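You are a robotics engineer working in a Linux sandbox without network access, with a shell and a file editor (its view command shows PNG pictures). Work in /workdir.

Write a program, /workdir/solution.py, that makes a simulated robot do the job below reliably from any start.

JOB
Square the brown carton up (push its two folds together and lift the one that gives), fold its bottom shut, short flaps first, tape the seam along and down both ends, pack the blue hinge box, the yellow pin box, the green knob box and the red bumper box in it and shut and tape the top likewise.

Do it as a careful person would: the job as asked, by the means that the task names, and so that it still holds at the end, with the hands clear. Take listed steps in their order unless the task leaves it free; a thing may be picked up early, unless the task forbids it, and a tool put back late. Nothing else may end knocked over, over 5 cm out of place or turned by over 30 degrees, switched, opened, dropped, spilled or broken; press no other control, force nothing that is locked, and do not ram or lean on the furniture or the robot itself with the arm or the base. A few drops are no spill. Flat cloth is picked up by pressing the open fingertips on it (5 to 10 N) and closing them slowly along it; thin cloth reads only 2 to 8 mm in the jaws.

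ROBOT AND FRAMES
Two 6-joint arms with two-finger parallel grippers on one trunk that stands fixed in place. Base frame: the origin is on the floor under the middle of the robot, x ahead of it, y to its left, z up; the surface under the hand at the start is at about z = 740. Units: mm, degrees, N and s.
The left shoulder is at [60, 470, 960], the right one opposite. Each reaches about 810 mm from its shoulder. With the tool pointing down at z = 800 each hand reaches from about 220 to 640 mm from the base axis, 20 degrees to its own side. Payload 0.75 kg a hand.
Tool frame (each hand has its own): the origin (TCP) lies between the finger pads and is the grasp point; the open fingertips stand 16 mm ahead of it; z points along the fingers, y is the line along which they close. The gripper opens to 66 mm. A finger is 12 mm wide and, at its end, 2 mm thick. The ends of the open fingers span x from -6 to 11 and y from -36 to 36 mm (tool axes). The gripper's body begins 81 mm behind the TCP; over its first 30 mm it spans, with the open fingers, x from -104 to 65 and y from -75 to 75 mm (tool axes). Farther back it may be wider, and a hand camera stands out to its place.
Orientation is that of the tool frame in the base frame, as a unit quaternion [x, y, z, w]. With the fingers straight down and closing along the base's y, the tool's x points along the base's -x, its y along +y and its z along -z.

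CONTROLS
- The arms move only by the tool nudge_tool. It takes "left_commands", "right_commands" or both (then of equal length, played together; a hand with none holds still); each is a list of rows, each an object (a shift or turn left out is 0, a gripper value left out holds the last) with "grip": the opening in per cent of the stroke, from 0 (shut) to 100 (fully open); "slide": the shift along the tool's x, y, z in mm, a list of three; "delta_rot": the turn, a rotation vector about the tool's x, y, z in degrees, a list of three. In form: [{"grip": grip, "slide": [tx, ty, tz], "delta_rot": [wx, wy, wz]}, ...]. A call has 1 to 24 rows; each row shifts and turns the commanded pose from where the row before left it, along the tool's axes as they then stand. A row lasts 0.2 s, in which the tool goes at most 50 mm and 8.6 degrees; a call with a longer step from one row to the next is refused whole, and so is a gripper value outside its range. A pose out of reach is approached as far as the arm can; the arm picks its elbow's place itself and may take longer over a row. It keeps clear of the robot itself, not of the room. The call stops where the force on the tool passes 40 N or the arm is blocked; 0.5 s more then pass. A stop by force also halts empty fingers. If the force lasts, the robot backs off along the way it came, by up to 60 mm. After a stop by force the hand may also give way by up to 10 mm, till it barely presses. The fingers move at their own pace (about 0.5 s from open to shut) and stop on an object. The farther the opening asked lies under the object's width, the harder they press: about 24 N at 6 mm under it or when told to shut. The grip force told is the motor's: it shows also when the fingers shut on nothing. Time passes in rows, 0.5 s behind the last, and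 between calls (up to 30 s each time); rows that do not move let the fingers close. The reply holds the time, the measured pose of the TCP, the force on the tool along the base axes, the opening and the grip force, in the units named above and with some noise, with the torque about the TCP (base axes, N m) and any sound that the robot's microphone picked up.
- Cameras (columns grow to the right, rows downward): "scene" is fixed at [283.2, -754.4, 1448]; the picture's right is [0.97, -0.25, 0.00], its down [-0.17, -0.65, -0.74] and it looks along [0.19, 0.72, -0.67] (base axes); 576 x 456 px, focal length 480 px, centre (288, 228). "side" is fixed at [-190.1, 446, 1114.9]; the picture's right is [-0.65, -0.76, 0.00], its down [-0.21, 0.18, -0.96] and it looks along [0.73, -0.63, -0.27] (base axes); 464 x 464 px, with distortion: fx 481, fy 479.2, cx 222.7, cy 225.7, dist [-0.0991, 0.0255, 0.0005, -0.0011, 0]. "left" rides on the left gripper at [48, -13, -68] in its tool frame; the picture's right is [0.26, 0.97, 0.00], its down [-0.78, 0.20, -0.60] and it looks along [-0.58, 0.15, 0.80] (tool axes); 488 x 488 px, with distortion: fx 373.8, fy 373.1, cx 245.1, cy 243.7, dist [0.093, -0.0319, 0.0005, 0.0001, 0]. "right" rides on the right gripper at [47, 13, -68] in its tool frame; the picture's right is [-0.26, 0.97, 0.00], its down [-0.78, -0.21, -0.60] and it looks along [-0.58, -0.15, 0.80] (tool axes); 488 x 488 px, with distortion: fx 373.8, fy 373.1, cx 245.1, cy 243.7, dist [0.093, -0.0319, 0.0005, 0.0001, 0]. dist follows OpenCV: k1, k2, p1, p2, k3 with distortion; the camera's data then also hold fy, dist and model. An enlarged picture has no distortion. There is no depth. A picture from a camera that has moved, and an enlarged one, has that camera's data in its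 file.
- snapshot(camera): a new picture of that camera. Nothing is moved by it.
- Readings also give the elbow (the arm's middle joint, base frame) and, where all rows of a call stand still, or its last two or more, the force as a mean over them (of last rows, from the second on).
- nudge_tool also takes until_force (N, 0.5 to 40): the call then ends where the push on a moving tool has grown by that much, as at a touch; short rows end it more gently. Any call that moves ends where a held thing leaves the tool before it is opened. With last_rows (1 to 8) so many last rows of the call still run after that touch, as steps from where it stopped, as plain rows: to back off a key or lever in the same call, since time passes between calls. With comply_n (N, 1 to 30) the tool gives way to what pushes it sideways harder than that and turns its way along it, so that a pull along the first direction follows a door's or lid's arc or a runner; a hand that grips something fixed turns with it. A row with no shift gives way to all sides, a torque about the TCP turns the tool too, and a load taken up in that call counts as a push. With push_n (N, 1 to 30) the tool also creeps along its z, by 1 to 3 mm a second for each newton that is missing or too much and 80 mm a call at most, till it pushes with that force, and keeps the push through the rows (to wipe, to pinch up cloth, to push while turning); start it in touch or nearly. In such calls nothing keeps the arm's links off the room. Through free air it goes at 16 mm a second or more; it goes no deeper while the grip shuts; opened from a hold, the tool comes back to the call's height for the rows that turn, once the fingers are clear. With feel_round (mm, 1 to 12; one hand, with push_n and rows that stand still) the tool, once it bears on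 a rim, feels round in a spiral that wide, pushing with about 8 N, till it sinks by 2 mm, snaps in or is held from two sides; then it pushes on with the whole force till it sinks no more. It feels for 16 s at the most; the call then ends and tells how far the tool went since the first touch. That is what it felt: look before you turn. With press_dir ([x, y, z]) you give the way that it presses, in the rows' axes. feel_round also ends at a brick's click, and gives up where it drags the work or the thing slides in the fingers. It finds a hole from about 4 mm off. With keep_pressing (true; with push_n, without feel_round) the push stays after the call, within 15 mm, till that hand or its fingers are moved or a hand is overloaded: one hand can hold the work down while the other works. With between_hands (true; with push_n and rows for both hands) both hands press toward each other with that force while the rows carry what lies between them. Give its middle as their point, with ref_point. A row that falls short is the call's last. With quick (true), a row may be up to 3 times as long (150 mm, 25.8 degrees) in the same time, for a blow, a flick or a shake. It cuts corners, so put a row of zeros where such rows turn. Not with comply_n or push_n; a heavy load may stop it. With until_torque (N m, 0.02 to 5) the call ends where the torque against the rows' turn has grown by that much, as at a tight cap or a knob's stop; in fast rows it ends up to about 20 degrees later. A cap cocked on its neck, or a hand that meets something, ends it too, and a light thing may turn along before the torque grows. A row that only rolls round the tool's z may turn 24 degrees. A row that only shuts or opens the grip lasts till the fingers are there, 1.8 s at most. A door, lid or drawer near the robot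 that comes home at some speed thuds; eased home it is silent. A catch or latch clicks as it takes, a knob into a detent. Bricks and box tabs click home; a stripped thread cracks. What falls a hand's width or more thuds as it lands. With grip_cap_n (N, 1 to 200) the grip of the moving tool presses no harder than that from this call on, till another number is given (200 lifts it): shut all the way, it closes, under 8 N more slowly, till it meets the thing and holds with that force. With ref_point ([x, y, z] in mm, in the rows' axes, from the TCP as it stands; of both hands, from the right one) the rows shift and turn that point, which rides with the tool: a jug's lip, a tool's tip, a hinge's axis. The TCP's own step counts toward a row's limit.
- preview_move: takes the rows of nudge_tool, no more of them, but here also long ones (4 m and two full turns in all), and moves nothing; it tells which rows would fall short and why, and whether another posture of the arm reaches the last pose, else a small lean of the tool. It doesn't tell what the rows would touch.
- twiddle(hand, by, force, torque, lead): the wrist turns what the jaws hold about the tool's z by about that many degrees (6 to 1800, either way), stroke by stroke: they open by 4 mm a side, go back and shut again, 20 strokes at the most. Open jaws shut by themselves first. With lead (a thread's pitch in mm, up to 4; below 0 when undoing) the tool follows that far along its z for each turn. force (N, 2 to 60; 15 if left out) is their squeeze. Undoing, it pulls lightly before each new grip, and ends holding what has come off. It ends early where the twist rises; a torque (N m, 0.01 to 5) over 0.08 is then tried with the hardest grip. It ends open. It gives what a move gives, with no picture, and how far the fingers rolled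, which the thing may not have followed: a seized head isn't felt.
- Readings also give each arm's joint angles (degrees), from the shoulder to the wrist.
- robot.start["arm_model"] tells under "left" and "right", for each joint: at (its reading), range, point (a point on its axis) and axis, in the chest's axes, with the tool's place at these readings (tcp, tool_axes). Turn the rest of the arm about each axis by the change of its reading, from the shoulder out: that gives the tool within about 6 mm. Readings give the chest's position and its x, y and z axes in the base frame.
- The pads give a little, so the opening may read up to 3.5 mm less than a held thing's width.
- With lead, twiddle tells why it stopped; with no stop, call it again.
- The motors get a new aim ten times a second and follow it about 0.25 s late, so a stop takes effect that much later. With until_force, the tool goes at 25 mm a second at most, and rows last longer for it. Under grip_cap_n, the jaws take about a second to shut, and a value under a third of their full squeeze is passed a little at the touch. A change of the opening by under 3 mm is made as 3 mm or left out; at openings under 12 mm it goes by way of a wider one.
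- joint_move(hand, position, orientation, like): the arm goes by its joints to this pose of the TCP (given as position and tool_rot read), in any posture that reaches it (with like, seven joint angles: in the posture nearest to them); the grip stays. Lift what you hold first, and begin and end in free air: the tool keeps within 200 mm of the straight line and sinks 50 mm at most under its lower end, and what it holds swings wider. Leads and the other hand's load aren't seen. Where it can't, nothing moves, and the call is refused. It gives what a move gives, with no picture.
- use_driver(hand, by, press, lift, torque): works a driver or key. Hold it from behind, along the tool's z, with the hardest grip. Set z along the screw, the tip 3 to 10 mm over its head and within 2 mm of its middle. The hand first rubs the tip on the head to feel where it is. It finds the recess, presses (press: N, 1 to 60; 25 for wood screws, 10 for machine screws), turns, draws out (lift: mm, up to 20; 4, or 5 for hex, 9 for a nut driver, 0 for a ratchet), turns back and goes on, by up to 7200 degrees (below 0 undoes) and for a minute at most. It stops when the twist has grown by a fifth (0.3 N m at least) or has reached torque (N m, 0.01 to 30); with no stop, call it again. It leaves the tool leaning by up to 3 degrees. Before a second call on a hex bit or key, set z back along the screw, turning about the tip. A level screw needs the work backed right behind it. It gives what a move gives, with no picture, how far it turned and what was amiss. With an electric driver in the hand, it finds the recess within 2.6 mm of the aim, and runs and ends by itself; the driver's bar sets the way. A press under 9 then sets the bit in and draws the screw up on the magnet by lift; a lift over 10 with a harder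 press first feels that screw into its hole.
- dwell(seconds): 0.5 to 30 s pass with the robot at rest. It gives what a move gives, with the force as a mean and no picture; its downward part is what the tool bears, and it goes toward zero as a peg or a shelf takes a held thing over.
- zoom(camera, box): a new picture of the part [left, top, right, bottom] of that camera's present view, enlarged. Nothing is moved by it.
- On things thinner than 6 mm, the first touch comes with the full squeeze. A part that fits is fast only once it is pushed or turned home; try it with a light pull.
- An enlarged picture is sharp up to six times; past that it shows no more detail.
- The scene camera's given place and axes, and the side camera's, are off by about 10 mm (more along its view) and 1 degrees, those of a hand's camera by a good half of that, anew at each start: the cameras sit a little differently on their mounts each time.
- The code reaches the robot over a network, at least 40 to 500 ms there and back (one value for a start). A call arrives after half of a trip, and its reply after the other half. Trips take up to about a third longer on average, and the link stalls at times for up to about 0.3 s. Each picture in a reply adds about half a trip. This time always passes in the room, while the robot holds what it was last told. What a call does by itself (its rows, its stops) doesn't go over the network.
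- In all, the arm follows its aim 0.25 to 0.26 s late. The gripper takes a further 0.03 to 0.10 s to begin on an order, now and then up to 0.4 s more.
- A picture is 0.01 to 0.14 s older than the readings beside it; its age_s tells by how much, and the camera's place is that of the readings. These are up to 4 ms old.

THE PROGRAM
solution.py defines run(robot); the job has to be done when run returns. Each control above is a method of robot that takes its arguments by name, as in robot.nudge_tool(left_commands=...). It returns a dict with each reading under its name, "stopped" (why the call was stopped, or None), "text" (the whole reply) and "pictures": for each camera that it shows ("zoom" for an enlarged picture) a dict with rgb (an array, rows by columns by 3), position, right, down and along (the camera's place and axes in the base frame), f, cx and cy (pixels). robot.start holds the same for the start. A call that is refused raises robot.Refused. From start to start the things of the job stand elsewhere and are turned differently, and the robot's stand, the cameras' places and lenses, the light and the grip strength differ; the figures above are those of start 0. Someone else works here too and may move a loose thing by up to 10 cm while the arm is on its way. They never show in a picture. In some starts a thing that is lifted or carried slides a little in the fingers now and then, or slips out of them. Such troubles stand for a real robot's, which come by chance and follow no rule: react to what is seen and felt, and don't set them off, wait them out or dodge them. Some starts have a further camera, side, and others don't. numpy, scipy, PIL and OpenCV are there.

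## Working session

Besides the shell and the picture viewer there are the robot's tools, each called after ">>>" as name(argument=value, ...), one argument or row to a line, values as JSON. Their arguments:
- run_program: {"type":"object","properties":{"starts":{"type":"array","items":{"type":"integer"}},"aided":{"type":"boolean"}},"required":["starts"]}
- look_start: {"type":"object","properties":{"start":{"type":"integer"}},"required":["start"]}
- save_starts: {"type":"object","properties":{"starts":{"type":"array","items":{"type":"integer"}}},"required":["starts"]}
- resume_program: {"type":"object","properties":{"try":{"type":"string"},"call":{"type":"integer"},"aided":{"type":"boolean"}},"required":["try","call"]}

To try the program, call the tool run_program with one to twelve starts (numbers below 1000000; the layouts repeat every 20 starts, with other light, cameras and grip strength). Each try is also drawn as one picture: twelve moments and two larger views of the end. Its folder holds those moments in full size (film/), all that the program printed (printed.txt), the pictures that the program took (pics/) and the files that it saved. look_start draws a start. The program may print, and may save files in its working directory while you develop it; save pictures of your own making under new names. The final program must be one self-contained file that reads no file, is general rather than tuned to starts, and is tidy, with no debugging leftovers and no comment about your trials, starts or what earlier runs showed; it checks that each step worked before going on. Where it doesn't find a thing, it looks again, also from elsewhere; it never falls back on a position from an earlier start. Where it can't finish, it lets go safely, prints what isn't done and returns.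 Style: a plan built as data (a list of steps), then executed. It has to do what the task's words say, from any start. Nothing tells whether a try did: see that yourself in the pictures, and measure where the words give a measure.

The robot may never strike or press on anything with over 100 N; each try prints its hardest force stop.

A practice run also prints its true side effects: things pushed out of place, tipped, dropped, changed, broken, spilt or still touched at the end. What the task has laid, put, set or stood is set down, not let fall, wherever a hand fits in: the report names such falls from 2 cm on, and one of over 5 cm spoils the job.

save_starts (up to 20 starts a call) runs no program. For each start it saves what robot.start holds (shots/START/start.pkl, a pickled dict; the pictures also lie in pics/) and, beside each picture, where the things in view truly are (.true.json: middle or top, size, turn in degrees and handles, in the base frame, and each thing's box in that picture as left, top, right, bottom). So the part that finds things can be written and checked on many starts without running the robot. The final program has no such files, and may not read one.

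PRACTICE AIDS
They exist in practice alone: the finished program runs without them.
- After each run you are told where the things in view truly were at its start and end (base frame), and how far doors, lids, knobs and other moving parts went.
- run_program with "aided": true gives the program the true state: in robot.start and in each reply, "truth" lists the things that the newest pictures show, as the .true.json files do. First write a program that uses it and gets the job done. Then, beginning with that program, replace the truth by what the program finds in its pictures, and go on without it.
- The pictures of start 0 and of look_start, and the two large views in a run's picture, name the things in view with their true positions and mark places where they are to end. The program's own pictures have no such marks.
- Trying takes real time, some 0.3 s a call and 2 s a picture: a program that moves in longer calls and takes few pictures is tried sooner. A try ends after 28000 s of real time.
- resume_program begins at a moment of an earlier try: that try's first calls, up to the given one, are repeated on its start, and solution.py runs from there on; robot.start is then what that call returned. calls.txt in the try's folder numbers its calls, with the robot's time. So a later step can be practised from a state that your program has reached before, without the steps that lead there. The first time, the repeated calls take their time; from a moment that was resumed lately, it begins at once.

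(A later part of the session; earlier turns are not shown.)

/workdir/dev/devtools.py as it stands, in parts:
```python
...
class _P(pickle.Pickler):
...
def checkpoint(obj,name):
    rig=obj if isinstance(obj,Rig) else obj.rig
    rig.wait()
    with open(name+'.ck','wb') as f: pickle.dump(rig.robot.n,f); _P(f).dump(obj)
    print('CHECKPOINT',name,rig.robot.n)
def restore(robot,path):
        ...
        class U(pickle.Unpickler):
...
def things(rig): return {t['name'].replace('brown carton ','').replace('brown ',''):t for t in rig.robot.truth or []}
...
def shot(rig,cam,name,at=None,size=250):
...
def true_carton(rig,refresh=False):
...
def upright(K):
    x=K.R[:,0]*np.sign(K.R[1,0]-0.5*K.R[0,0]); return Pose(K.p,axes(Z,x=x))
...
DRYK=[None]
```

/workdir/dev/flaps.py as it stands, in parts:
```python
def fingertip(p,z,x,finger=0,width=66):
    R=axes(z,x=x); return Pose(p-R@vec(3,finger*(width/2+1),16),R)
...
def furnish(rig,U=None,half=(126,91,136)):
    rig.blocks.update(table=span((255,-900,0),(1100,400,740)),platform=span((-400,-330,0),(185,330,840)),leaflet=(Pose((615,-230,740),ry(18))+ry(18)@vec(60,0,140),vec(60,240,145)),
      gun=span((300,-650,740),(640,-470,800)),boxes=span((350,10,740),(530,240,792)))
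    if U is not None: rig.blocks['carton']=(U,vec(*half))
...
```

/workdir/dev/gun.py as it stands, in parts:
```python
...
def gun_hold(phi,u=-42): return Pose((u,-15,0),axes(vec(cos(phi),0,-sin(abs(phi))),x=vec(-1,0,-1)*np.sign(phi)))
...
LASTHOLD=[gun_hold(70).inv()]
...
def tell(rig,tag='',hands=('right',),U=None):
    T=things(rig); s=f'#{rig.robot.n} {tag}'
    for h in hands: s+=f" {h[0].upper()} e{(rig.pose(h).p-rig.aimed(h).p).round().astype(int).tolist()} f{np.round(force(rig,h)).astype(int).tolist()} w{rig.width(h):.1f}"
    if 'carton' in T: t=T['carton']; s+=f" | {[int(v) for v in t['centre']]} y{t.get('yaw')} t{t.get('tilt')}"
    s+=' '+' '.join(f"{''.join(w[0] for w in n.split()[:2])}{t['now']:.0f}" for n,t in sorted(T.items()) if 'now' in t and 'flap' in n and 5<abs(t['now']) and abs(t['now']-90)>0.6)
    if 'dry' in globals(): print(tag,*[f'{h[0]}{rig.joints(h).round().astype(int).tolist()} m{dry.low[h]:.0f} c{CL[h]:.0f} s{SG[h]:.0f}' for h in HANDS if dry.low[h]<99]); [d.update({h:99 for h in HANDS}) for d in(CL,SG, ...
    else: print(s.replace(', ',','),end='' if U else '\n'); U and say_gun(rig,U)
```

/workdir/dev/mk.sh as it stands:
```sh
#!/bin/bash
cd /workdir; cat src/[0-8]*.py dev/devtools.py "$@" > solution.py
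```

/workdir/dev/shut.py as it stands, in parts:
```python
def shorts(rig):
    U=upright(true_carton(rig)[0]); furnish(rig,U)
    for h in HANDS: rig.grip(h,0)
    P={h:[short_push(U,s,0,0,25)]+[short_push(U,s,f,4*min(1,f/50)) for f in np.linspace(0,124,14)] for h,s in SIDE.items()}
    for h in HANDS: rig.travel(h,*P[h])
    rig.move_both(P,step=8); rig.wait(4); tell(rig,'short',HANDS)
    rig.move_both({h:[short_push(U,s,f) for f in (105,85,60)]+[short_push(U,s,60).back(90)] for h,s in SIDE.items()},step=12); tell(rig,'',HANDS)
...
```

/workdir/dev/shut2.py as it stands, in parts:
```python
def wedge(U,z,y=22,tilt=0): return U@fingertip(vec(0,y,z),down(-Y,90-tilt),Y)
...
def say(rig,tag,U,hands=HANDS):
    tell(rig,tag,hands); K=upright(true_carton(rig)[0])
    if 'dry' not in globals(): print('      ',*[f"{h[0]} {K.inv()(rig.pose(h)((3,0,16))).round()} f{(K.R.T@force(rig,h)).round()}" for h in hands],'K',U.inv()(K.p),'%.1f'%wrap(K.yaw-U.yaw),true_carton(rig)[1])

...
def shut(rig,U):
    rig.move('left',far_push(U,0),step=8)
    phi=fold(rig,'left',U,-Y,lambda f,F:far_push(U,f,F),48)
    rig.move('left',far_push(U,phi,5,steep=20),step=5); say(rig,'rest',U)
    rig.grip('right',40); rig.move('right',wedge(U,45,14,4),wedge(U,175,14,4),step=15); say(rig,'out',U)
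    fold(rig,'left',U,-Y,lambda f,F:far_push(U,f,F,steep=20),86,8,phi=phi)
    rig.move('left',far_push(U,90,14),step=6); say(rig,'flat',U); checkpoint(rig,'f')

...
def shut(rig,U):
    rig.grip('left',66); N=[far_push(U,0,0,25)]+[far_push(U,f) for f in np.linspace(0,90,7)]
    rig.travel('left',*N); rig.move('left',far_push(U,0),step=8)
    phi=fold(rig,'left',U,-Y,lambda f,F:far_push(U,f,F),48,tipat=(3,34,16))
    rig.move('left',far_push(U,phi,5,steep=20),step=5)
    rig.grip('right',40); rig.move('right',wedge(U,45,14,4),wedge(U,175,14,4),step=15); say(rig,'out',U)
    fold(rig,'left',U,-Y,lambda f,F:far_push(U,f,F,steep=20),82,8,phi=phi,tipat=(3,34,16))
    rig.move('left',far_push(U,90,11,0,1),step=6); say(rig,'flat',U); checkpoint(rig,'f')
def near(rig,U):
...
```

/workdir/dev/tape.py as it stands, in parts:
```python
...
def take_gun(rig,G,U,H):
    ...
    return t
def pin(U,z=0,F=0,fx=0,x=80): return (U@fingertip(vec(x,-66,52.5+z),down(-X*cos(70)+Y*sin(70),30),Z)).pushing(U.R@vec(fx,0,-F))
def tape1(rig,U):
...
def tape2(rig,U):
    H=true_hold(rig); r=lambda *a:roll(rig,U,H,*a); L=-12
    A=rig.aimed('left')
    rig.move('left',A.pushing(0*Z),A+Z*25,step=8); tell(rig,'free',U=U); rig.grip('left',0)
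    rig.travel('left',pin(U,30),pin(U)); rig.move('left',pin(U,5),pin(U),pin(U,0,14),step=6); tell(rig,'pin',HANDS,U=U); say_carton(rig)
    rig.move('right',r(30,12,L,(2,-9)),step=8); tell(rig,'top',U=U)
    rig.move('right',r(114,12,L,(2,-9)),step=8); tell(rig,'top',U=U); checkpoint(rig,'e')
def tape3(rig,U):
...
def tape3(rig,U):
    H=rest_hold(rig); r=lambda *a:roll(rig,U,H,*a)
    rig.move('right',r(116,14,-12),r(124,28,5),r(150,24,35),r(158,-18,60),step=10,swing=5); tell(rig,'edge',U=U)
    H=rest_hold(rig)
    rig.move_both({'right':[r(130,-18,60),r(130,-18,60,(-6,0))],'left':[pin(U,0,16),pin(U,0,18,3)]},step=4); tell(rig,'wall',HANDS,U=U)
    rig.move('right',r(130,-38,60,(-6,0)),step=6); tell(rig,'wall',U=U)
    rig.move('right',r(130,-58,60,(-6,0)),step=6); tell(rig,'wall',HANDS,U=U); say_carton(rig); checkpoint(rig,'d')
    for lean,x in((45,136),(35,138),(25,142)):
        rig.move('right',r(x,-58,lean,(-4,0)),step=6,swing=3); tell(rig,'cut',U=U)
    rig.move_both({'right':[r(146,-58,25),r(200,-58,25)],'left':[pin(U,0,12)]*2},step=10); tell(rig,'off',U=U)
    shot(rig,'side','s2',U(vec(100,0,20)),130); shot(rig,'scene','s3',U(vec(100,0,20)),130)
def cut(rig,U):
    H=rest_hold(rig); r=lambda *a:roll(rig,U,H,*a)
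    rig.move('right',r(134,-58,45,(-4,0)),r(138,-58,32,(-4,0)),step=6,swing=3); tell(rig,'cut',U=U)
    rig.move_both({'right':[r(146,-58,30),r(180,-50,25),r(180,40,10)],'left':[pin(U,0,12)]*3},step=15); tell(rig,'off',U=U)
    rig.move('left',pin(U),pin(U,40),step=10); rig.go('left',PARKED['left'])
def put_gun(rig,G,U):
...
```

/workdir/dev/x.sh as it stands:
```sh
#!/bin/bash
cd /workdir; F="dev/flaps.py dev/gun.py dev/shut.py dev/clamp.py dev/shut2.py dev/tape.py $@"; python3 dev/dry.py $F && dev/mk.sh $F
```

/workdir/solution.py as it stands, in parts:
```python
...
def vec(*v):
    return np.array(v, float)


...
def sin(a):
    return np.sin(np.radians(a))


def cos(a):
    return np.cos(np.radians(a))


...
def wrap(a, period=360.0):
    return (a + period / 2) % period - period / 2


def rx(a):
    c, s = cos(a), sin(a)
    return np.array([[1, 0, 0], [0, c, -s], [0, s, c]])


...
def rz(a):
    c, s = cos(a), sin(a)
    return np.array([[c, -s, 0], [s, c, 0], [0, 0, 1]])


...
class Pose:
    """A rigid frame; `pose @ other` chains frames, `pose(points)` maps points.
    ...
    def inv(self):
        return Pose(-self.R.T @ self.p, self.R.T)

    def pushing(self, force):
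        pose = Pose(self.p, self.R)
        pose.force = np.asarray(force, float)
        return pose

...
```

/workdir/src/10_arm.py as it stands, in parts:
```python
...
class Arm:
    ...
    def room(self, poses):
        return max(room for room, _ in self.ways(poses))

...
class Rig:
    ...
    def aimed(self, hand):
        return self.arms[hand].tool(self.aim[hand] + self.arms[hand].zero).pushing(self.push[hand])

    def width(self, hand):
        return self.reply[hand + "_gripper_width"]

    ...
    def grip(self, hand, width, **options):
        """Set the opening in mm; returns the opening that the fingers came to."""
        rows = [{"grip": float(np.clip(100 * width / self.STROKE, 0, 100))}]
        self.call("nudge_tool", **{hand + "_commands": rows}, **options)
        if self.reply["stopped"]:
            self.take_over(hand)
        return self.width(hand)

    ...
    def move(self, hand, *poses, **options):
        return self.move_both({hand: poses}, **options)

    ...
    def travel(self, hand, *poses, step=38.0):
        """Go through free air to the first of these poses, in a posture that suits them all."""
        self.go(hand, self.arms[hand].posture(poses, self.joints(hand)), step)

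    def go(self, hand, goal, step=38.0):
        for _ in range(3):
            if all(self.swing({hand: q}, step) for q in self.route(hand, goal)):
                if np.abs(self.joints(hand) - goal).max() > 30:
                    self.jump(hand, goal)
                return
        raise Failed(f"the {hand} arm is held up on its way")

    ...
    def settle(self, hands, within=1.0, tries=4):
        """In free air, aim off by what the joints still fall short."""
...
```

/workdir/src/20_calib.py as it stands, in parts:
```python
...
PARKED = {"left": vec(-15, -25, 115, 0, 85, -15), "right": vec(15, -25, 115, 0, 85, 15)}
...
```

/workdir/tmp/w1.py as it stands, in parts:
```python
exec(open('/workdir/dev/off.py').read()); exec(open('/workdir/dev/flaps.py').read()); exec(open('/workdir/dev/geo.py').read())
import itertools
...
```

>>> resume_program(
  try="068_start17",
  call=137,
  aided=true,
)

```text
start 17: the program ran to its end; ended at 413 s after 47 calls; force stops 0; side effects: none; picture: runs/070_start17/film.png
truly, at the start (base frame, mm): brown carton middle [440.0, -150.0, 742.0], turned -90.0 degrees; blue hinge box middle [395.0, 180.0, 769.0], turned -90.0 degrees; brown carton inside top [395.0, -150.0, 828.0], turned -90.0 degrees; yellow pin box middle [395.0, 65.0, 764.0], turned -90.0 degrees; green knob box middle [485.0, 180.0, 769.0], turned -90.0 degrees; red bumper box middle [485.0, 65.0, 761.0], turned -90.0 degrees; spares board middle [440.0, 125.0, 744.0], turned -90.0 degrees; brown carton left bottom flap middle [350.0, -115.0, 749.0], turned to 0.0 degrees (shut 90.0, open 0.0); brown carton front bottom flap middle [346.0, -150.0, 742.0], turned to 0.0 degrees (shut 90.0, open 0.0); brown carton left wall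 middle [440.0, -115.0, 749.0], turned to 2.0 degrees (shut 90.0, open 0.0); brown carton back bottom flap middle [346.0, -320.0, 752.0], turned to 0.0 degrees (shut 90.0, open 0.0); brown carton back wall middle [440.0, -320.0, 752.0], turned to 178.0 degrees (shut 90.0, open 0.0); brown carton right bottom flap middle [350.0, -355.0, 745.0], turned to -0.0 degrees (shut 90.0, open 0.0); brown carton left top flap middle [530.0, -115.0, 749.0], turned to 0.0 degrees (shut 90.0, open 0.0); brown carton front top flap middle [534.0, -150.0, 742.0], turned to 0.0 degrees (shut 90.0, open 0.0); brown carton right wall middle [440.0, -355.0, 745.0], turned to 2.0 degrees (shut 90.0, open 0.0)
truly, at the end (base frame, mm): brown carton middle [472.0, -159.0, 792.0], turned -51.0 degrees; blue hinge box middle [395.0, 180.0, 769.0], turned -90.0 degrees; brown carton inside top [404.0, -214.0, 748.0], turned -51.0 degrees; yellow pin box middle [395.0, 65.0, 764.0], turned -90.0 degrees; green knob box middle [485.0, 180.0, 769.0], turned -90.0 degrees; red bumper box middle [485.0, 65.0, 761.0], turned -90.0 degrees; brown carton front top flap middle [472.0, -159.0, 886.0], turned to -1.2 degrees (shut 90.0, open 0.0); brown carton left top flap middle [328.0, -122.0, 882.0], turned to 0.0 degrees (shut 90.0, open 0.0); brown carton right top flap middle [483.0, -310.0, 882.0], turned to -0.0 degrees (shut 90.0, open 0.0); brown carton back top flap middle [340.0, -272.0, 886.0], turned to 0.1 degrees (shut 90.0, open 0.0); brown carton left wall middle [328.0, -122.0, 792.0], turned to 88.5 degrees (shut 90.0, open 0.0); brown carton front bottom flap middle [438.0, -186.0, 742.0], turned to 90.0 degrees (shut 90.0, open 0.0); brown carton right wall middle [483.0, -310.0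, 792.0], turned to 88.5 degrees (shut 90.0, open 0.0); brown carton back wall middle [340.0, -272.0, 792.0], turned to 91.5 degrees (shut 90.0, open 0.0); brown carton left bottom flap middle [357.0, -154.0, 746.0], turned to 89.8 degrees (shut 90.0, open 0.0); brown carton right bottom flap middle [455.0, -277.0, 746.0], turned to 89.8 degrees (shut 90.0, open 0.0)
truly, parts that move: brown carton left bottom flap turns from 90 (shut) to 0 (open) degrees: 0 at the start, 0 to 89.9 on the way, 89.8 at the end; brown carton front bottom flap turns from 90 (shut) to 0 (open) degrees: 0 at the start, 0 to 90.1 on the way, 90 at the end; brown carton left wall turns from 90 (shut) to 0 (open) degrees: 2 at the start, 2 to 88.5 on the way, 88.5 at the end; brown carton back bottom flap turns from 90 (shut) to 0 (open) degrees: 0 at the start, 0 to 90.1 on the way, 90.1 at the end; brown carton back wall turns from 90 (shut) to 0 (open) degrees: 178 at the start, 91.5 to 178 on the way, 91.5 at the end; brown carton right bottom flap turns from 90 (shut) to 0 (open) degrees: -0 at the start, -0 to 89.9 on the way, 89.8 at the end; brown carton left top flap turns from 90 (shut) to 0 (open) degrees: 0 at the start, 0 to 0 on the way, 0 at the end; brown carton front top flap turns from 90 (shut) to 0 (open) degrees: 0 at the start, -1.2 to 1.2 on the way, -1.2 at the end
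   #138 heard snap
#138 cut R e[2,3,-3] f[3,-4,3] w24.8 | [321,-251,876] y-47.0 t90      hold [-47.6 -22.3  -1.8] phi 49.8 twist 10.5 inU [131.9  -1.8   0.2] lean 34.5 side -0.1 
#139 off R e[5,3,-5] f[-1,0,5] w22.0 | [321,-251,876] y-47.0 t90      hold [-48.7 -24.   -2.2] phi 42.6 twist 2.6 inU [177.2 -24.5  92.4] lean 9.7 side -6.2 
#145 head R e[3,-2,2] f[3,-2,-3] w21.8 | [321,-251,876] y-47.0 t90 
     hold [-49.8 -16.9  -2.8] phi 38.3 twist 0.7 [ 444.  -516.5  756.5] 
#147 down R e[2,0,0] f[3,-1,-4] w21.9 | [321,-251,876] y-47.0 t90 
     hold [-51.8 -14.8  -4.7] phi 41.4 twist -0.0 [ 624.5 -579.1  769.3] 
{'name': 'red tape gun', 'centre': [476.0, -556.0, 769.0], 'size': [307.0, 125.0, 58.0], 'yaw': 10.0, 'tilt': 0, 'foot_top_z': [740.0, 798.0], 'handles': [[387.0, -589.0, 769.0]]}
CHECKPOINT p 153
#163 ready L e[1,0,-1] f[0,-1,1] w45.6 R e[0,0,3] f[0,0,1] w45.6 | [321,-251,876] y-47.0 t90 
     K [ 389.  -196.   876.8] yaw 134.3 Z [   0.2   -0.  -100. ] th 88.5
#165 air L e[-1,-2,-1] f[0,0,3] w45.6 R e[1,-1,-1] f[-6,9,2] w45.9 | [344,-258,904] y-66.0 t91 
    [ 423.8 -219.   900. ] K [ 424.2 -223.7  901.6] yaw 114.4 Z [  -1.9   -1.3 -100. ] th 88.5
#166 air L e[-6,-4,0] f[-3,2,-1] w45.6 R e[2,-1,1] f[-3,10,0] w45.8 | [438,-236,937] y-73.0 t179 
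    [ 440. -230.  850.] K [ 440.8 -237.   849.9] yaw 106.8 Z [-95.7 -28.8  -2.3] th 88.5
#167 put L e[0,0,-4] f[-3,5,2] w45.6 R e[1,0,2] f[2,0,-2] w45.6 | [445,-233,915] y-75.0 t180 
     K [ 445.3 -235.1  828.5] yaw 105.3 Z [-96.5 -26.4   0. ] th 88.5
CHECKPOINT l 170
23.0 -1 -20 0
grip 2.5
#177 pinch R e[1,2,-1] f[-4,-2,-2] w2.5 | [445,-233,915] y-75.0 t180 
     K [ 445.3 -235.   828.5] yaw 105.3 Z [-96.5 -26.3   0. ] th 88.5
#178 up R e[0,-1,-3] f[0,0,-4] w2.5 | [464,-220,922] y-69.0 t158 
     K [ 433.8 -234.   841.2] yaw 111.1 Z [-86.3 -33.3  37.9] th 88.5
#179 up R e[-1,-1,-4] f[-1,-1,-1] w2.5 | [475,-199,901] y-63.0 t136 
     K [ 422.4 -229.2  838.8] yaw 117.3 Z [-63.6 -32.8  69.8] th 88.5
#180 up R e[0,1,-4] f[-2,-2,-2] w2.5 | [480,-176,858] y-57.0 t114 
     K [ 414.8 -221.5  822.6] yaw 123.4 Z [-33.8 -21.9  91.5] th 88.5
#181 up R e[0,-2,-1] f[-4,-2,3] w2.5 | [470,-160,798] y-51.0 t92 
     K [ 404.5 -217.1  795.1] yaw 129.5 Z [-2.4 -2.1 99.9] th 88.5
     K [ 405.8 -215.8  792.3] yaw 129.4 Z [  0.   0. 100.] th 88.5
CHECKPOINT u 184
```

```bash
cd /workdir
cat > tmp/l1.py <<'EOF'
exec(open('/workdir/dev/off.py').read()); import json
for n in range(20):
    T={}
    for f in glob.glob(f'/workdir/shots/{n}/pics/*.true.json'):
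        d=json.load(open(f)); d=d if isinstance(d,list) else d.get('things',d)
        for t in d: T[t['name']]=t
    b=T['spares board']; B=Pose(b['centre'],rz(b['yaw']))
    s=f"{n} board {b['centre'][:2]} {b['yaw']:.0f} "
    for k in('blue hinge box','green knob box','yellow pin box','red bumper box'):
        if k in T: s+=f"{B.inv()(T[k]['centre'])[:2].round().astype(int).tolist()}{wrap(T[k]['yaw']-b['yaw']):.0f} "
    c=T['brown carton']; s+=f"carton {c['centre'][:2]} {c['yaw']:.0f}"
    if 'red tape gun' in T: s+=f" gun {T['red tape gun']['centre'][:2]} {T['red tape gun']['yaw']}"
    st=pickle.load(open(f'/workdir/shots/{n}/start.pkl','rb')); s+=f" cam {np.round(st['pictures']['scene']['position']).astype(int).tolist()} {'side' in st['pictures']}"
    print(s.replace('.0','').replace(', ',','))
EOF
python3 tmp/l1.py
```

```text
Traceback (most recent call last):
  File "/workdir/tmp/l1.py", line 7, in <module>
    b=T['spares board']; B=Pose(b['centre'],rz(b['yaw']))
      ~^^^^^^^^^^^^^^^^
KeyError: 'spares board'
```

```bash
cd /workdir; ls shots/3 shots/3/pics; head -c 600 shots/3/pics/*scene*.true.json
```

```text
shots/3:
pics
start.pkl

shots/3/pics:
000_left.json
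000_left.png
000_left.true.json
000_right.json
000_right.png
000_right.true.json
000_scene.json
000_scene.png
000_scene.true.json
000_side.json
000_side.png
000_side.true.json
{"time_s": 0.0, "things": [{"name": "brown carton", "centre": [427.0, -151.0, 742.0], "size": [240.0, 101.0, 4.0], "yaw": -87.0, "tilt": 0, "foot_top_z": [740.0, 743.0]}, {"name": "blue hinge box", "centre": [378.0, 180.0, 769.0], "size": [95.0, 50.0, 40.0], "yaw": -83.0, "tilt": 0, "foot_top_z": [749.0, 789.0], "box": [315, 132, 337, 169]}, {"name": "brown carton inside", "top": [382.0, -153.0, 828.0], "size": [228.0, 158.0], "yaw": -87.0}, {"name": "yellow pin box", "centre": [392.0, 66.0, 764.0], "size": [70.0, 45.0, 30.0], "yaw": -83.0, "tilt": 0, "foot_top_z": [749.0, 779.0], "box": [313,
```

```bash
cd /workdir; python3 - <<'EOF'
s=open('tmp/l1.py').read()
s=s.replace("b=T['spares board']; B=","bx=[T[k] for k in T if k.endswith(' box')]; b=T.get('spares board') or dict(centre=np.round(np.mean([t['centre'] for t in bx],0)).tolist(),yaw=bx[0]['yaw']); B=")
open('tmp/l1.py','w').write(s)
EOF
python3 tmp/l1.py
```

```text
0 board [440,122] -90 [-58,-45]0 [-58,45]0 [57,-45]0 [57,45]0 carton [431,-144] -105 cam [283,-754,1448] True
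1 board [446,138] -94 [-55,-45]0 [-54,45]0 [60,-45]0 [60,45]0 carton [467,-139] -100 cam [-42,-713,1864] True
2 board [440,125] -90 [-55,-45]0 [-55,45]0 [60,-45]0 [60,45]0 carton [435,-176] -86 cam [78,504,1924] True
3 board [429,131] -83 [-55,-45]0 [-55,45]0 [60,-45]0 [61,45]0 carton [427,-151] -87 cam [473,-648,1574] True
4 board [447,130] -92 [-54,-45]0 [-55,45]0 [61,-45]0 [60,45]0 carton [453,-137] -90 cam [138,-613,1541] True
5 board [450,132] -97 [-55,-45]0 [-55,46]0 [60,-46]0 [61,45]0 carton [431,-179] -107 cam [-31,256,1573] True
6 board [425,156] -74 [-55,-44]0 [-55,46]0 [59,-45]0 [60,45]0 carton [458,-142] -89 cam [24,-1174,2078] True
7 board [442,131] -92 [-54,-45]0 [-55,45]0 [60,-45]0 [60,45]0 carton [435,-149] -89 cam [168,-746,1438] True
8 board [442,134] -90 [-55,-46]0 [-55,44]0 [60,-45]0 [60,45]0 carton [413,-172] -100 cam [210,-828,1387] True
9 board [438,130] -91 [-57,-44]0 [-57,45]0 [58,-45]0 [58,45]0 carton [419,-130] -91 cam [191,-763,1391] True
10 board [440,125] -90 [-55,-45]0 [-55,45]0 [60,-45]0 [60,45]0 carton [416,-170] -76 cam [328,-978,1757] True
11 board [440,125] -90 [-55,-45]0 [-55,45]0 [60,-45]0 [60,45]0 carton [444,-178] -95 cam [177,528,1492] True
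12 board [439,130] -87 [-55,-44]0 [-55,46]0 [60,-45]0 [60,45]0 carton [465,-182] -89 cam [251,-783,1471] True
13 board [455,131] -104 [-56,-45]0 [-56,45]0 [59,-45]0 [60,45]0 carton [466,-178] -92 cam [292,-765,1502] True
14 board [435,138] -88 [-55,-45]0 [-54,45]0 [59,-45]0 [61,45]0 carton [449,-124] -100 cam [-646,-910,1834] True
15 board [464,141] -113 [-56,-45]0 [-55,45]0 [59,-45]0 [60,45]0 carton [422,-169] -105 cam [146,-692,1518] True
16 board [417,131] -69 [-55,-44]0 [-55,46]0 [60,-44]0 [59,46]0 carton [463,-189] -83 cam [38,-824,1362] True
17 board [440,125] -90 [-55,-45]0 [-55,45]0 [60,-45]0 [60,45]0 carton [440,-150] -90 cam [-103,375,1425] True
18 board [440,125] -90 [-55,-45]0 [-55,45]0 [60,-45]0 [60,45]0 carton [440,-150] -90 cam [253,-651,1559] True
19 board [440,125] -90 [-55,-45]0 [-55,45]0 [60,-45]0 [60,45]0 carton [440,-150] -90 cam [243,-723,1487] True
```

```bash
cd /workdir; cat > dev/pack.py <<'EOF'
BOXES={'blue hinge box':((95,50,40),30,-32),'green knob box':((80,45,40),28,32),'yellow pin box':((70,45,30),-62,32),'red bumper box':((70,45,25),-62,-32)}
def box_hold(size,cam,lean): return fingertip(vec(0,0,max(7,size[2]-20)),vec(-sin(lean),0,-cos(lean)),cam*X)
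def true_box(rig,name,dry_pose=None):
    if 'dry' in globals() and dry_pose is not None: return dry_pose
    t=things(rig).get(name)
    if t is None: return dry_pose
    return Pose(t['centre'][:2]+[t['foot_top_z'][0]],rz(t['yaw']))
def facing(B,d): return B if B.R[:,0]@d>0 else B@Pose(R=rz(180))
def take(rig,hand,B,size,way,holds):
    H=max(holds,key=lambda H:min(20,rig.arms[hand].room([k@H for k in [B+Z*70,B]+way]))-holds.index(H)*0.5)
    rig.grip(hand,min(66,size[1]+18)); rig.travel(hand,(B+Z*70)@H,*[k@H for k in [B]+way]); rig.move(hand,(B+Z*35)@H); rig.settle([hand],1.5)
    rig.move(hand,B@H,step=10); w=rig.grip(hand,0,grip_cap_n=14); return H
def say_box(rig,name,U):
    t=things(rig).get(name)
    if 'dry' not in globals() and t: print('     ',name,U.inv()(t['centre']),'yaw %.0f'%wrap(t['yaw']-U.yaw),'tilt',t['tilt'],'foot',t['foot_top_z'][0])
def pack(rig,U):
    furnish(rig,U); spot=U@Pose((228,-60,740-U.p[2]))
    for name,(size,x,y) in BOXES.items():
        B=facing(true_box(rig,name),Y); way=[B+Z*65,spot+Z*75,spot+Z*20,spot]
        H=take(rig,'left',B,size,way,[box_hold(size,c,l) for l in(15,25,35) for c in(1,)]); tell(rig,'took',('left',))
        rig.move('left',*[k@H for k in way[:-1]],step=25); rig.move('left',spot@H,step=6); say_box(rig,name,U)
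        rig.grip('left',size[1]+16,grip_cap_n=200); rig.move('left',(spot+Z*80)@H); rig.go('left',PARKED['left']); say_box(rig,name,U)
        B=facing(true_box(rig,name,spot),U.R[:,0]); floor=-43.5; tilt=14*np.sign(y); lean=-11*np.sign(x)
        at=lambda y,z,t:U@Pose((x,y,floor+z+size[1]/2*abs(sin(t))),rx(t))
        way=[B+Z*215,at(0,205,0),at(0,62,0),at(y,44,tilt),at(y,0,tilt)]
        H=take(rig,'right',B,size,way,[box_hold(size,-1,lean)]); tell(rig,'took')
        rig.move('right',*[k@H for k in way[:2]]); rig.move('right',at(0,120,0)@H); rig.settle(['right'],1.5)
        rig.move('right',*[k@H for k in way[2:]],step=10,swing=4); tell(rig,'in'); say_box(rig,name,U)
        rig.grip('right',size[1]+8,grip_cap_n=200); rig.move('right',*[k@H for k in way[:1:-1]],way[1]@H,step=15,swing=5); tell(rig,'out'); say_box(rig,name,U)
        if 'dry' not in globals(): U=upright(true_carton(rig)[0])
        rig.go('right',PARKED['right'])
EOF
sed -i 's#dev/tape.py \$@#dev/tape.py dev/pack.py $@#' dev/x.sh
cat > dev/e44.py <<'EOF'
def run(robot):
    rig=restore(robot,'070_start17/u'); U=upright(true_carton(rig)[0]); rig.move('right',rig.aimed('right')+Z*50); rig.go('right',PARKED['right'])
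    pack(rig,U); checkpoint(rig,'k'); shot(rig,'scene','s1',U.p,200)
EOF
dev/x.sh dev/e44.py | tail -22
```

```text
took l[-35, 30, 106, -20, 38, 70] m41 c-25 s38 r[15, -25, 115, 0, 85, 15] m27 c99 s85
took l[-15, -25, 115, 0, 85, -15] m30 c-3 s39 r[58, 46, 74, 12, 57, -78] m24 c-6 s56
in r[35, 29, 107, 22, 33, -113] m27 c31 s33
out r[35, 15, 85, 11, 82, -96] m42 c25 s33
took l[-29, 41, 84, -17, 49, 72] m30 c-25 s49 r[15, -25, 115, 0, 85, 15] m42 c99 s82
took l[-15, -25, 115, 0, 85, -15] m30 c-3 s39 r[58, 46, 74, 12, 57, -78] m24 c-6 s56
in r[35, 35, 94, 11, 66, -99] m27 c31 s58
out r[35, 15, 85, 11, 82, -96] m35 c25 s58
took l[-46, 42, 85, -15, 44, 53] m29 c-30 s44 r[15, -25, 115, 0, 85, 15] m42 c99 s82
took l[-15, -25, 115, 0, 85, -15] m28 c-13 s37 r[66, 54, 61, -10, 70, -59] m16 c-3 s60
in r[34, 36, 95, -14, 63, -89] m19 c22 s55
out r[34, 15, 86, -11, 78, -93] m34 c15 s55
took l[-34, 50, 76, -45, 43, 87] m21 c-30 s43 r[15, -25, 115, 0, 85, 15] m42 c99 s78
took l[-15, -25, 115, 0, 85, -15] m23 c-17 s9 r[66, 54, 61, -10, 70, -59] m16 c-3 s60
in r[34, 31, 106, -20, 29, -78] m19 c19 s29
out r[34, 15, 86, -11, 77, -93] m39 c12 s29
```

>>> resume_program(
  try="070_start17",
  call=184,
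  aided=true,
)

```text
start 17: the program ran to its end; ended at 658 s after 128 calls; force stops 0; side effects: none; picture: runs/071_start17/film.png
truly, at the start (base frame, mm): brown carton middle [440.0, -150.0, 742.0], turned -90.0 degrees; blue hinge box middle [395.0, 180.0, 769.0], turned -90.0 degrees; brown carton inside top [395.0, -150.0, 828.0], turned -90.0 degrees; yellow pin box middle [395.0, 65.0, 764.0], turned -90.0 degrees; green knob box middle [485.0, 180.0, 769.0], turned -90.0 degrees; red bumper box middle [485.0, 65.0, 761.0], turned -90.0 degrees; spares board middle [440.0, 125.0, 744.0], turned -90.0 degrees; brown carton left bottom flap middle [350.0, -115.0, 749.0], turned to 0.0 degrees (shut 90.0, open 0.0); brown carton front bottom flap middle [346.0, -150.0, 742.0], turned to 0.0 degrees (shut 90.0, open 0.0); brown carton left wall middle [440.0, -115.0, 749.0], turned to 2.0 degrees (shut 90.0, open 0.0); brown carton back bottom flap middle [346.0, -320.0, 752.0], turned to 0.0 degrees (shut 90.0, open 0.0); brown carton back wall middle [440.0, -320.0, 752.0], turned to 178.0 degrees (shut 90.0, open 0.0); brown carton right bottom flap middle [350.0, -355.0, 745.0], turned to -0.0 degrees (shut 90.0, open 0.0); brown carton left top flap middle [530.0, -115.0, 749.0], turned to 0.0 degrees (shut 90.0, open 0.0); brown carton front top flap middle [534.0, -150.0, 742.0], turned to 0.0 degrees (shut 90.0, open 0.0); brown carton right wall middle [440.0, -355.0, 745.0], turned to 2.0 degrees (shut 90.0, open 0.0)
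truly, at the end (base frame, mm): brown carton middle [472.0, -157.0, 792.0], turned -51.0 degrees; yellow pin box middle [422.0, -285.0, 762.0], turned -50.0 degrees; red bumper box middle [473.0, -240.0, 760.0], turned -50.0 degrees; brown carton back top flap middle [341.0, -271.0, 886.0], turned to 0.1 degrees (shut 90.0, open 0.0); brown carton right top flap middle [484.0, -308.0, 882.0], turned to -0.0 degrees (shut 90.0, open 0.0); brown carton back wall middle [341.0, -271.0, 792.0], turned to 91.5 degrees (shut 90.0, open 0.0); brown carton right wall middle [484.0, -308.0, 792.0], turned to 88.5 degrees (shut 90.0, open 0.0); brown carton left top flap middle [329.0, -120.0, 882.0], turned to 0.0 degrees (shut 90.0, open 0.0); brown carton front top flap middle [473.0, -157.0, 886.0], turned to -1.5 degrees (shut 90.0, open 0.0); brown carton back bottom flap middle [374.0, -244.0, 742.0], turned to 90.0 degrees (shut 90.0, open 0.0); brown carton right bottom flap middle [456.0, -276.0, 745.0], turned to 89.7 degrees (shut 90.0, open 0.0); red tape gun middle [478.0, -556.0, 769.0], turned 10.0 degrees; brown carton left wall middle [329.0, -120.0, 792.0], turned to 88.5 degrees (shut 90.0, open 0.0); brown carton left bottom flap middle [357.0, -153.0, 745.0], turned to 89.7 degrees (shut 90.0, open 0.0); brown carton front bottom flap middle [439.0, -185.0, 742.0], turned to 90.0 degrees (shut 90.0, open 0.0); spares board middle [440.0, 125.0, 744.0], turned -90.0 degrees
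truly, parts that move: brown carton left bottom flap turns from 90 (shut) to 0 (open) degrees: 0 at the start, 0 to 89.9 on the way, 89.7 at the end; brown carton front bottom flap turns from 90 (shut) to 0 (open) degrees: 0 at the start, 0 to 90.1 on the way, 90 at the end; brown carton left wall turns from 90 (shut) to 0 (open) degrees: 2 at the start, 2 to 88.5 on the way, 88.5 at the end; brown carton back bottom flap turns from 90 (shut) to 0 (open) degrees: 0 at the start, 0 to 90.1 on the way, 90 at the end; brown carton back wall turns from 90 (shut) to 0 (open) degrees: 178 at the start, 91.5 to 178 on the way, 91.5 at the end; brown carton right bottom flap turns from 90 (shut) to 0 (open) degrees: -0 at the start, -0 to 89.9 on the way, 89.7 at the end; brown carton left top flap turns from 90 (shut) to 0 (open) degrees: 0 at the start, 0 to 0 on the way, 0 at the end; brown carton front top flap turns from 90 (shut) to 0 (open) degrees: 0 at the start, -1.8 to 1.5 on the way, -1.5 at the end
#192 took L e[-1,2,-1] f[1,1,0] w49.3 | [470,-160,792] y-51.0 t90 
      blue hinge box [225.2 -64.6 -32.3] yaw 180 tilt 0 foot 740.0
      blue hinge box [225.2 -64.6 -32.3] yaw 180 tilt 0 foot 740.0
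#207 took R e[-2,-1,-3] f[-2,-4,6] w49.3 | [470,-160,792] y-51.0 t90 
#213 in R e[-1,3,1] f[0,0,1] w49.3 | [470,-160,792] y-51.0 t90 
      blue hinge box [ 33.3 -29.6 -15.3] yaw 180 tilt 14 foot 751.0
#215 out R e[-1,2,2] f[-3,-2,7] w58.3 | [470,-160,792] y-51.0 t90 
      blue hinge box [ 31.4 -32.  -25.3] yaw 180 tilt 4 foot 743.0
#225 took L e[1,1,3] f[0,1,0] w44.2 | [470,-160,792] y-51.0 t90 
      green knob box [225.1 -63.2 -32.3] yaw 180 tilt 0 foot 740.0
      green knob box [225.1 -63.2 -32.3] yaw 180 tilt 0 foot 740.0
#238 took R e[-1,-1,-2] f[-3,-4,7] w44.2 | [470,-160,792] y-51.0 t90 
#245 in R e[2,-3,4] f[-2,1,8] w44.1 | [470,-160,792] y-51.0 t90 
      green knob box [ 25.4  25.7 -13.3] yaw 180 tilt 13 foot 754.0
#247 out R e[-2,-4,3] f[-3,-1,8] w53.1 | [472,-158,792] y-51.0 t90 
      green knob box [ 23.   29.  -26.3] yaw 179 tilt 4 foot 743.0
#257 took L e[-1,3,0] f[-3,4,4] w44.1 | [472,-158,792] y-51.0 t90 
      yellow pin box [224.7 -60.9 -37.3] yaw 180 tilt 0 foot 740.0
      yellow pin box [224.7 -60.9 -37.3] yaw 180 tilt 0 foot 740.0
#272 took R e[1,1,3] f[-2,-2,1] w44.1 | [472,-158,792] y-51.0 t90 
#276 in R e[2,-1,2] f[-2,0,1] w44.1 | [472,-158,792] y-51.0 t90 
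      yellow pin box [-63.9  27.2 -25.3] yaw 180 tilt 14 foot 747.0
#278 out R e[-1,0,0] f[-2,0,2] w53.1 | [472,-158,792] y-51.0 t90 
      yellow pin box [-64.   28.6 -30.3] yaw 180 tilt 0 foot 747.0
#288 took L e[1,-1,3] f[-1,2,1] w43.7 | [472,-158,792] y-51.0 t90 
      red bumper box [225.1 -57.4 -39.3] yaw 179 tilt 0 foot 740.0
      red bumper box [225.1 -57.4 -40.3] yaw 179 tilt 0 foot 740.0
#300 took R e[-1,-2,-5] f[-4,-6,7] w43.7 | [472,-158,792] y-51.0 t90 
#307 in R e[2,2,4] f[-7,-2,3] w43.7 | [472,-157,792] y-51.0 t90 
      red bumper box [-60.8 -33.6 -21.3] yaw 180 tilt 15 foot 753.0
#309 out R e[-1,4,2] f[-7,-3,6] w53.7 | [472,-157,792] y-51.0 t90 
      red bumper box [-62.  -35.1 -32.3] yaw -179 tilt 0 foot 747.0
CHECKPOINT k 311
```

```bash
cd /workdir
cat >> dev/pack.py <<'EOF'
def wedge_in(rig,U,a):
    d=(121.7-85.5*sin(a)-34.5)/0.445+2; entry=47+85.5*cos(a)-d; end=45-d; print('rest',a,'entry',entry,'end',end)
    rig.grip('right',36); rig.travel('right',wedge(U,175,6,4),wedge(U,20))
    rig.move('right',wedge(U,100,10,4)); rig.move('right',wedge(U,entry,11,4),step=10); rig.grip('right',66); say(rig,'in',U)
    rig.move('right',wedge(U,end+9,11,4).pushing(-3*Z),wedge(U,end,11,4).pushing(-3*Z),step=5); say(rig,'down',U); rig.grip('right',rig.width('right')+3); say(rig,'wedge',U); checkpoint(rig,'w')
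EOF
cat > dev/e45.py <<'EOF'
def run(robot):
    rig=restore(robot,'071_start17/k'); DRYK[0]=Pose((407,-214,792.3),rz(129.4))
    shorts(rig); checkpoint(rig,'s'); U=upright(true_carton(rig)[0]); furnish(rig,U); del rig.blocks['boxes']
    T=things(rig); a=67 if 'dry' in globals() else np.mean([T[n]['now'] for n in('left top flap','right top flap') if n in T])
    wedge_in(rig,U,a); shut(rig,U); near(rig,U); checkpoint(rig,'a'); U=upright(true_carton(rig)[0])
    H=gun_hold(-45); LASTHOLD[0]=H.inv()
    take_gun(rig,Pose((478,-556,769),rz(10)),U,H); checkpoint(rig,'g')
    U=tape1(rig,U); tape2(rig,U); tape3(rig,U)
EOF
dev/x.sh dev/e45.py | cut -c1-250 | tail -32
```

```text
short l[-67, 64, 33, 9, 56, 160] m6 c68 s20 r[14, 36, 87, 27, 71, 53] m21 c34 s71
 l[-70, 34, 70, 19, 40, 150] m7 c76 s39 r[5, 36, 65, 32, 101, 56] m26 c72 s73
rest 67 entry 59.31350018287482 end 23.905988697041902
in r[36, 19, 103, 0, 54, -3] m27 c46 s54
down r[36, 23, 105, 0, 49, -3] m48 c45 s49
wedge
out l[-53, 47, 65, 130, -26, 22] m23 c16 s1 r[36, 10, 92, 0, 74, -3] m49 c20 s50
flat l[-54, 52, 66, 120, -22, 32] m18 c66 s22
   felt 1.5    felt 1.5 goal 15 now 15 r 75 F 6.0    felt 1.5 goal 30 now 30 r 75 F 5.7    felt 1.5 goal 45 now 45 r 71 F 5.4    felt 1.5 goal 60 now 60 r 65 F 5.1    felt 1.5 goal 75 now 75 r 59 F 5.0    felt 1.5 goal 90 now 90 r 53 F 5.0 near l[-54
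   felt 1.5 free l[-52, 46, 65, 131, -27, 22] m18 c46 s22
held l[-68, 55, 55, 33, 25, 139] m15 c32 s2 r[30, 20, 92, 0, 68, 81] m46 c43 s60
grip r[-29, 28, 136, 127, 34, 18] m31 c-36 s33
raised r[-5, 5, 113, -28, 55, 80] m43 c-36 s28
there r[-4, 13, 103, 50, 39, -76] m54 c-1 s16
wall l[-68, 55, 55, 33, 25, 139] m15 c61 s25 r[-6, 17, 101, 58, 56, -67] m53 c10 s41
wall r[-6, 13, 95, 54, 61, -58] m54 c41 s57
edge l[-68, 55, 55, 33, 25, 139] m15 c61 s25 r[0, 4, 99, 45, 53, -55] m59 c63 s52
land r[2, 4, 103, 43, 46, -58] m65 c76 s46
top r[10, -2, 111, 42, 41, -50] m67 c77 s41
free l[-68, 53, 54, 30, 28, 142] m15 c61 s25Traceback (most recent call last):
  File "/workdir/dev/dry.py", line 34, in <module>
    run(dry)
    ~~~^^^^^
  File "dev/e45.py", line 8, in run
    Refused=ValueError
                    ^^
  File "dev/tape.py", line 35, in tape2
  File "/workdir/src/10_arm.py", line 345, in travel
    self.go(hand, self.arms[hand].posture(poses, self.joints(hand)), step)
                  ~~~~~~~~~~~~~~~~~~~~~~~^^^^^^^^^^^^^^^^^^^^^^^^^^
  File "/workdir/src/10_arm.py", line 116, in posture
    raise Failed(f"the {self.name} hand cannot reach {poses[0].p.round()}")
Failed: the left hand cannot reach [415. -97. 880.]
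```

```bash
cd /workdir; sed -i 's/down(-X\*cos(70)+Y\*sin(70),30),Z)).pushing(U.R@vec(fx,0,-F))/down(-X*cos(55)+Y*sin(55),30),Z)).pushing(U.R@vec(fx,0,-F))/' dev/tape.py; python3 - <<'EOF'
s=open('/workdir/dev/tape.py').read()
i=s.rindex("    for lean,x in((45,136),(35,138)"); j=s.index("def cut(")
s=s[:i]+s[j:]
open('/workdir/dev/tape.py','w').write(s)
s=open('/workdir/dev/e45.py').read()
s=s.replace("tape3(rig,U)\n","tape3(rig,U); cut(rig,U); put_gun(rig,Pose((470,-550,769),rz(10)),U); rig.go('right',PARKED['right']); checkpoint(rig,'p'); shot(rig,'scene','s3',U.p,200); shot(rig,'side','s2',U.p,200)\n")
open('/workdir/dev/e45.py','w').write(s)
EOF
dev/x.sh dev/e45.py | cut -c1-250 | tail -13
```

```text
top r[10, -2, 111, 42, 41, -50] m67 c77 s41
free l[-68, 53, 54, 30, 28, 142] m15 c61 s25
pin l[-45, 58, 54, 111, -54, 98] m12 c28 s2
top r[23, -8, 117, 34, 33, -35] m61 c60 s33
top r[39, -10, 119, 14, 26, -7] m59 c32 s26
edge r[94, 38, 81, -71, 86, 49] m32 c34 s27
wall l[-45, 58, 54, 111, -54, 98] m12 c28 s54 r[92, 37, 86, -75, 88, 48] m32 c28 s83
wall r[92, 40, 87, -76, 87, 50] m31 c25 s87
wall r[92, 42, 87, -76, 86, 53] m28 c11 s86
cut r[83, 18, 105, -67, 64, 62] m30 c18 s64
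off l[-45, 58, 54, 111, -54, 98] m12 c22 s54 r[71, -3, 103, -40, 50, 45] m54 c19 s50
head l[-15, -25, 115, 0, 85, -15] m12 c26 s1 r[-4, 4, 114, -28, 55, 81] m53 c-11 s16
down r[-29, 27, 138, 129, 35, 16] m39 c17 s28
```

>>> resume_program(
  try="071_start17",
  call=311,
  aided=true,
)

```text
start 17: the program ran to its end; ended at 902 s after 108 calls; force stops 0; side effects: none; picture: runs/072_start17/film.png
truly, at the start (base frame, mm): brown carton middle [440.0, -150.0, 742.0], turned -90.0 degrees; blue hinge box middle [395.0, 180.0, 769.0], turned -90.0 degrees; brown carton inside top [395.0, -150.0, 828.0], turned -90.0 degrees; yellow pin box middle [395.0, 65.0, 764.0], turned -90.0 degrees; green knob box middle [485.0, 180.0, 769.0], turned -90.0 degrees; red bumper box middle [485.0, 65.0, 761.0], turned -90.0 degrees; spares board middle [440.0, 125.0, 744.0], turned -90.0 degrees; brown carton left bottom flap middle [350.0, -115.0, 749.0], turned to 0.0 degrees (shut 90.0, open 0.0); brown carton front bottom flap middle [346.0, -150.0, 742.0], turned to 0.0 degrees (shut 90.0, open 0.0); brown carton left wall middle [440.0, -115.0, 749.0], turned to 2.0 degrees (shut 90.0, open 0.0); brown carton back bottom flap middle [346.0, -320.0, 752.0], turned to 0.0 degrees (shut 90.0, open 0.0); brown carton back wall middle [440.0, -320.0, 752.0], turned to 178.0 degrees (shut 90.0, open 0.0); brown carton right bottom flap middle [350.0, -355.0, 745.0], turned to -0.0 degrees (shut 90.0, open 0.0); brown carton left top flap middle [530.0, -115.0, 749.0], turned to 0.0 degrees (shut 90.0, open 0.0); brown carton front top flap middle [534.0, -150.0, 742.0], turned to 0.0 degrees (shut 90.0, open 0.0); brown carton right wall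 middle [440.0, -355.0, 745.0], turned to 2.0 degrees (shut 90.0, open 0.0)
truly, at the end (base frame, mm): brown carton middle [468.0, -163.0, 792.0], turned -50.0 degrees; blue hinge box middle [408.0, -175.0, 767.0], turned -50.0 degrees; yellow pin box middle [419.0, -290.0, 762.0], turned -49.0 degrees; green knob box middle [365.0, -224.0, 766.0], turned -51.0 degrees; brown carton back top flap middle [371.0, -250.0, 843.0], turned to 90.2 degrees (shut 90.0, open 0.0); brown carton right top flap middle [453.0, -281.0, 839.0], turned to 90.0 degrees (shut 90.0, open 0.0); brown carton back wall middle [338.0, -278.0, 792.0], turned to 91.5 degrees (shut 90.0, open 0.0); brown carton right wall middle [482.0, -313.0, 792.0], turned to 88.5 degrees (shut 90.0, open 0.0); brown carton front top flap middle [435.0, -190.0, 843.0], turned to 90.3 degrees (shut 90.0, open 0.0); brown carton left top flap middle [353.0, -159.0, 839.0], turned to 90.0 degrees (shut 90.0, open 0.0); brown carton back bottom flap middle [371.0, -250.0, 742.0], turned to 90.0 degrees (shut 90.0, open 0.0); brown carton right bottom flap middle [453.0, -281.0, 745.0], turned to 89.7 degrees (shut 90.0, open 0.0); red tape gun middle [471.0, -558.0, 769.0], turned 10.0 degrees; brown carton left wall middle [325.0, -127.0, 792.0], turned to 88.5 degrees (shut 90.0, open 0.0); spares board middle [440.0, 125.0, 744.0], turned -90.0 degrees
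truly, parts that move: brown carton left bottom flap turns from 90 (shut) to 0 (open) degrees: 0 at the start, 0 to 89.8 on the way, 89.7 at the end; brown carton front bottom flap turns from 90 (shut) to 0 (open) degrees: 0 at the start, 0 to 90 on the way, 90 at the end; brown carton left wall turns from 90 (shut) to 0 (open) degrees: 2 at the start, 2 to 88.5 on the way, 88.5 at the end; brown carton back bottom flap turns from 90 (shut) to 0 (open) degrees: 0 at the start, 0 to 90.1 on the way, 90 at the end; brown carton back wall turns from 90 (shut) to 0 (open) degrees: 178 at the start, 91.5 to 178 on the way, 91.5 at the end; brown carton right bottom flap turns from 90 (shut) to 0 (open) degrees: -0 at the start, -0 to 89.8 on the way, 89.7 at the end; brown carton left top flap turns from 90 (shut) to 0 (open) degrees: 0 at the start, 0 to 125.3 on the way, 90 at the end; brown carton front top flap turns from 90 (shut) to 0 (open) degrees: 0 at the start, -1.6 to 90.3 on the way, 90.3 at the end

CHECKPOINT t 387
#388 free R e[-6,2,-4] f[0,2,-6] w22.6 | [468,-163,792] y-50.0 t90      hold [-43.9 -21.4   0.2] phi 49.5 twist 5.0 inU [-31.3   2.7  64.3] lean -15.0 side 0.0 
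#391 pin L e[3,-1,5] f[-1,1,-16] w0.0 R e[-6,3,-4] f[1,2,-7] w22.6 | [468,-163,792] y-50.0 t90      hold [-44.  -21.7   0.6] phi 49.9 twist 4.6 inU [-32.3   4.   63.6] lean -14.6 side 0.4 
     K [ 403.2 -220.3  792.3] yaw 130.0 Z [  0.1  -0.  100. ] th 88.5
   #392 heard rip
#392 top R e[-3,0,2] f[13,10,-21] w22.6 | [468,-163,792] y-50.0 t90      hold [-43.9 -21.7   0.8] phi 49.9 twist 4.7 inU [24.5  2.8 63.6] lean -9.5 side -0.0 
   #393 heard rip, rip, rip
#393 top R e[-5,-3,2] f[1,3,-11] w22.7 | [468,-163,792] y-50.0 t90      hold [-43.4 -21.7   1.3] phi 50.5 twist 5.2 inU [108.9   6.6  64.1] lean -9.9 side 0.4 
CHECKPOINT e 394
#396 edge R e[-4,-5,-3] f[0,-1,4] w21.7 | [468,-163,792] y-50.0 t90      hold [-47.5 -20.4   3.4] phi 50.7 twist 1.4 inU [149.6   5.1  33. ] lean 61.9 side 0.2 
   #397 heard rip
#397 wall L e[2,-2,5] f[-1,1,-20] w0.0 R e[-9,0,-2] f[5,-10,9] w26.2 | [468,-163,792] y-50.0 t90      hold [-48.3 -21.3   1.8] phi 56.4 twist 14.0 inU [141.6  20.8  24.8] lean 56.8 side 3.7 
   #398 heard rip
#398 wall R e[-10,0,0] f[6,-6,5] w26.2 | [468,-163,792] y-50.0 t90      hold [-47.8 -20.7   1.5] phi 56.8 twist 14.2 inU [142.1  23.3   7.4] lean 57.2 side 4.1 
   #399 heard snap, rip
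#399 wall L e[2,-2,5] f[-2,3,-19] w0.0 R e[-10,-1,1] f[7,-6,4] w26.3 | [468,-163,792] y-50.0 t90      hold [-48.3 -20.8   1.5] phi 57.2 twist 14.7 inU [142.2  24.4 -12.2] lean 56.8 side 4.4 
     K [ 403.2 -220.3  792.3] yaw 130.0 Z [  0.1  -0.  100. ] th 88.5
CHECKPOINT d 400
   #401 heard rip, snap
#401 cut R e[-9,0,-1] f[6,-3,0] w26.4 | [468,-163,792] y-50.0 t90      hold [-47.2 -21.8   0.5] phi 56.5 twist 14.3 inU [149.2   4.7  -7.2] lean 30.2 side -1.5 
#402 off R e[-3,-3,-7] f[2,4,-1] w22.1 | [468,-163,792] y-50.0 t90      hold [-48.2 -22.4   0.1] phi 50.2 twist 2.6 inU [179.2 -12.1  86.1] lean 9.9 side -5.5 
#409 head R e[-2,-1,-1] f[-6,4,8] w21.8 | [468,-163,792] y-50.0 t90 
     hold [-47.9 -17.    0.9] phi 48.5 twist 1.1 [ 438.1 -508.3  758.6] 
#411 down R e[-2,-2,0] f[27,-6,-16] w21.8 | [468,-163,792] y-50.0 t90 
     hold [-49.8 -14.3  -1.7] phi 49.4 twist -0.4 [ 619.5 -582.1  768.9] 
{'name': 'red tape gun', 'centre': [471.0, -558.0, 769.0], 'size': [307.0, 125.0, 58.0], 'yaw': 10.0, 'tilt': 0, 'foot_top_z': [740.0, 798.0], 'handles': [[382.0, -591.0, 769.0]]}
CHECKPOINT p 417
```

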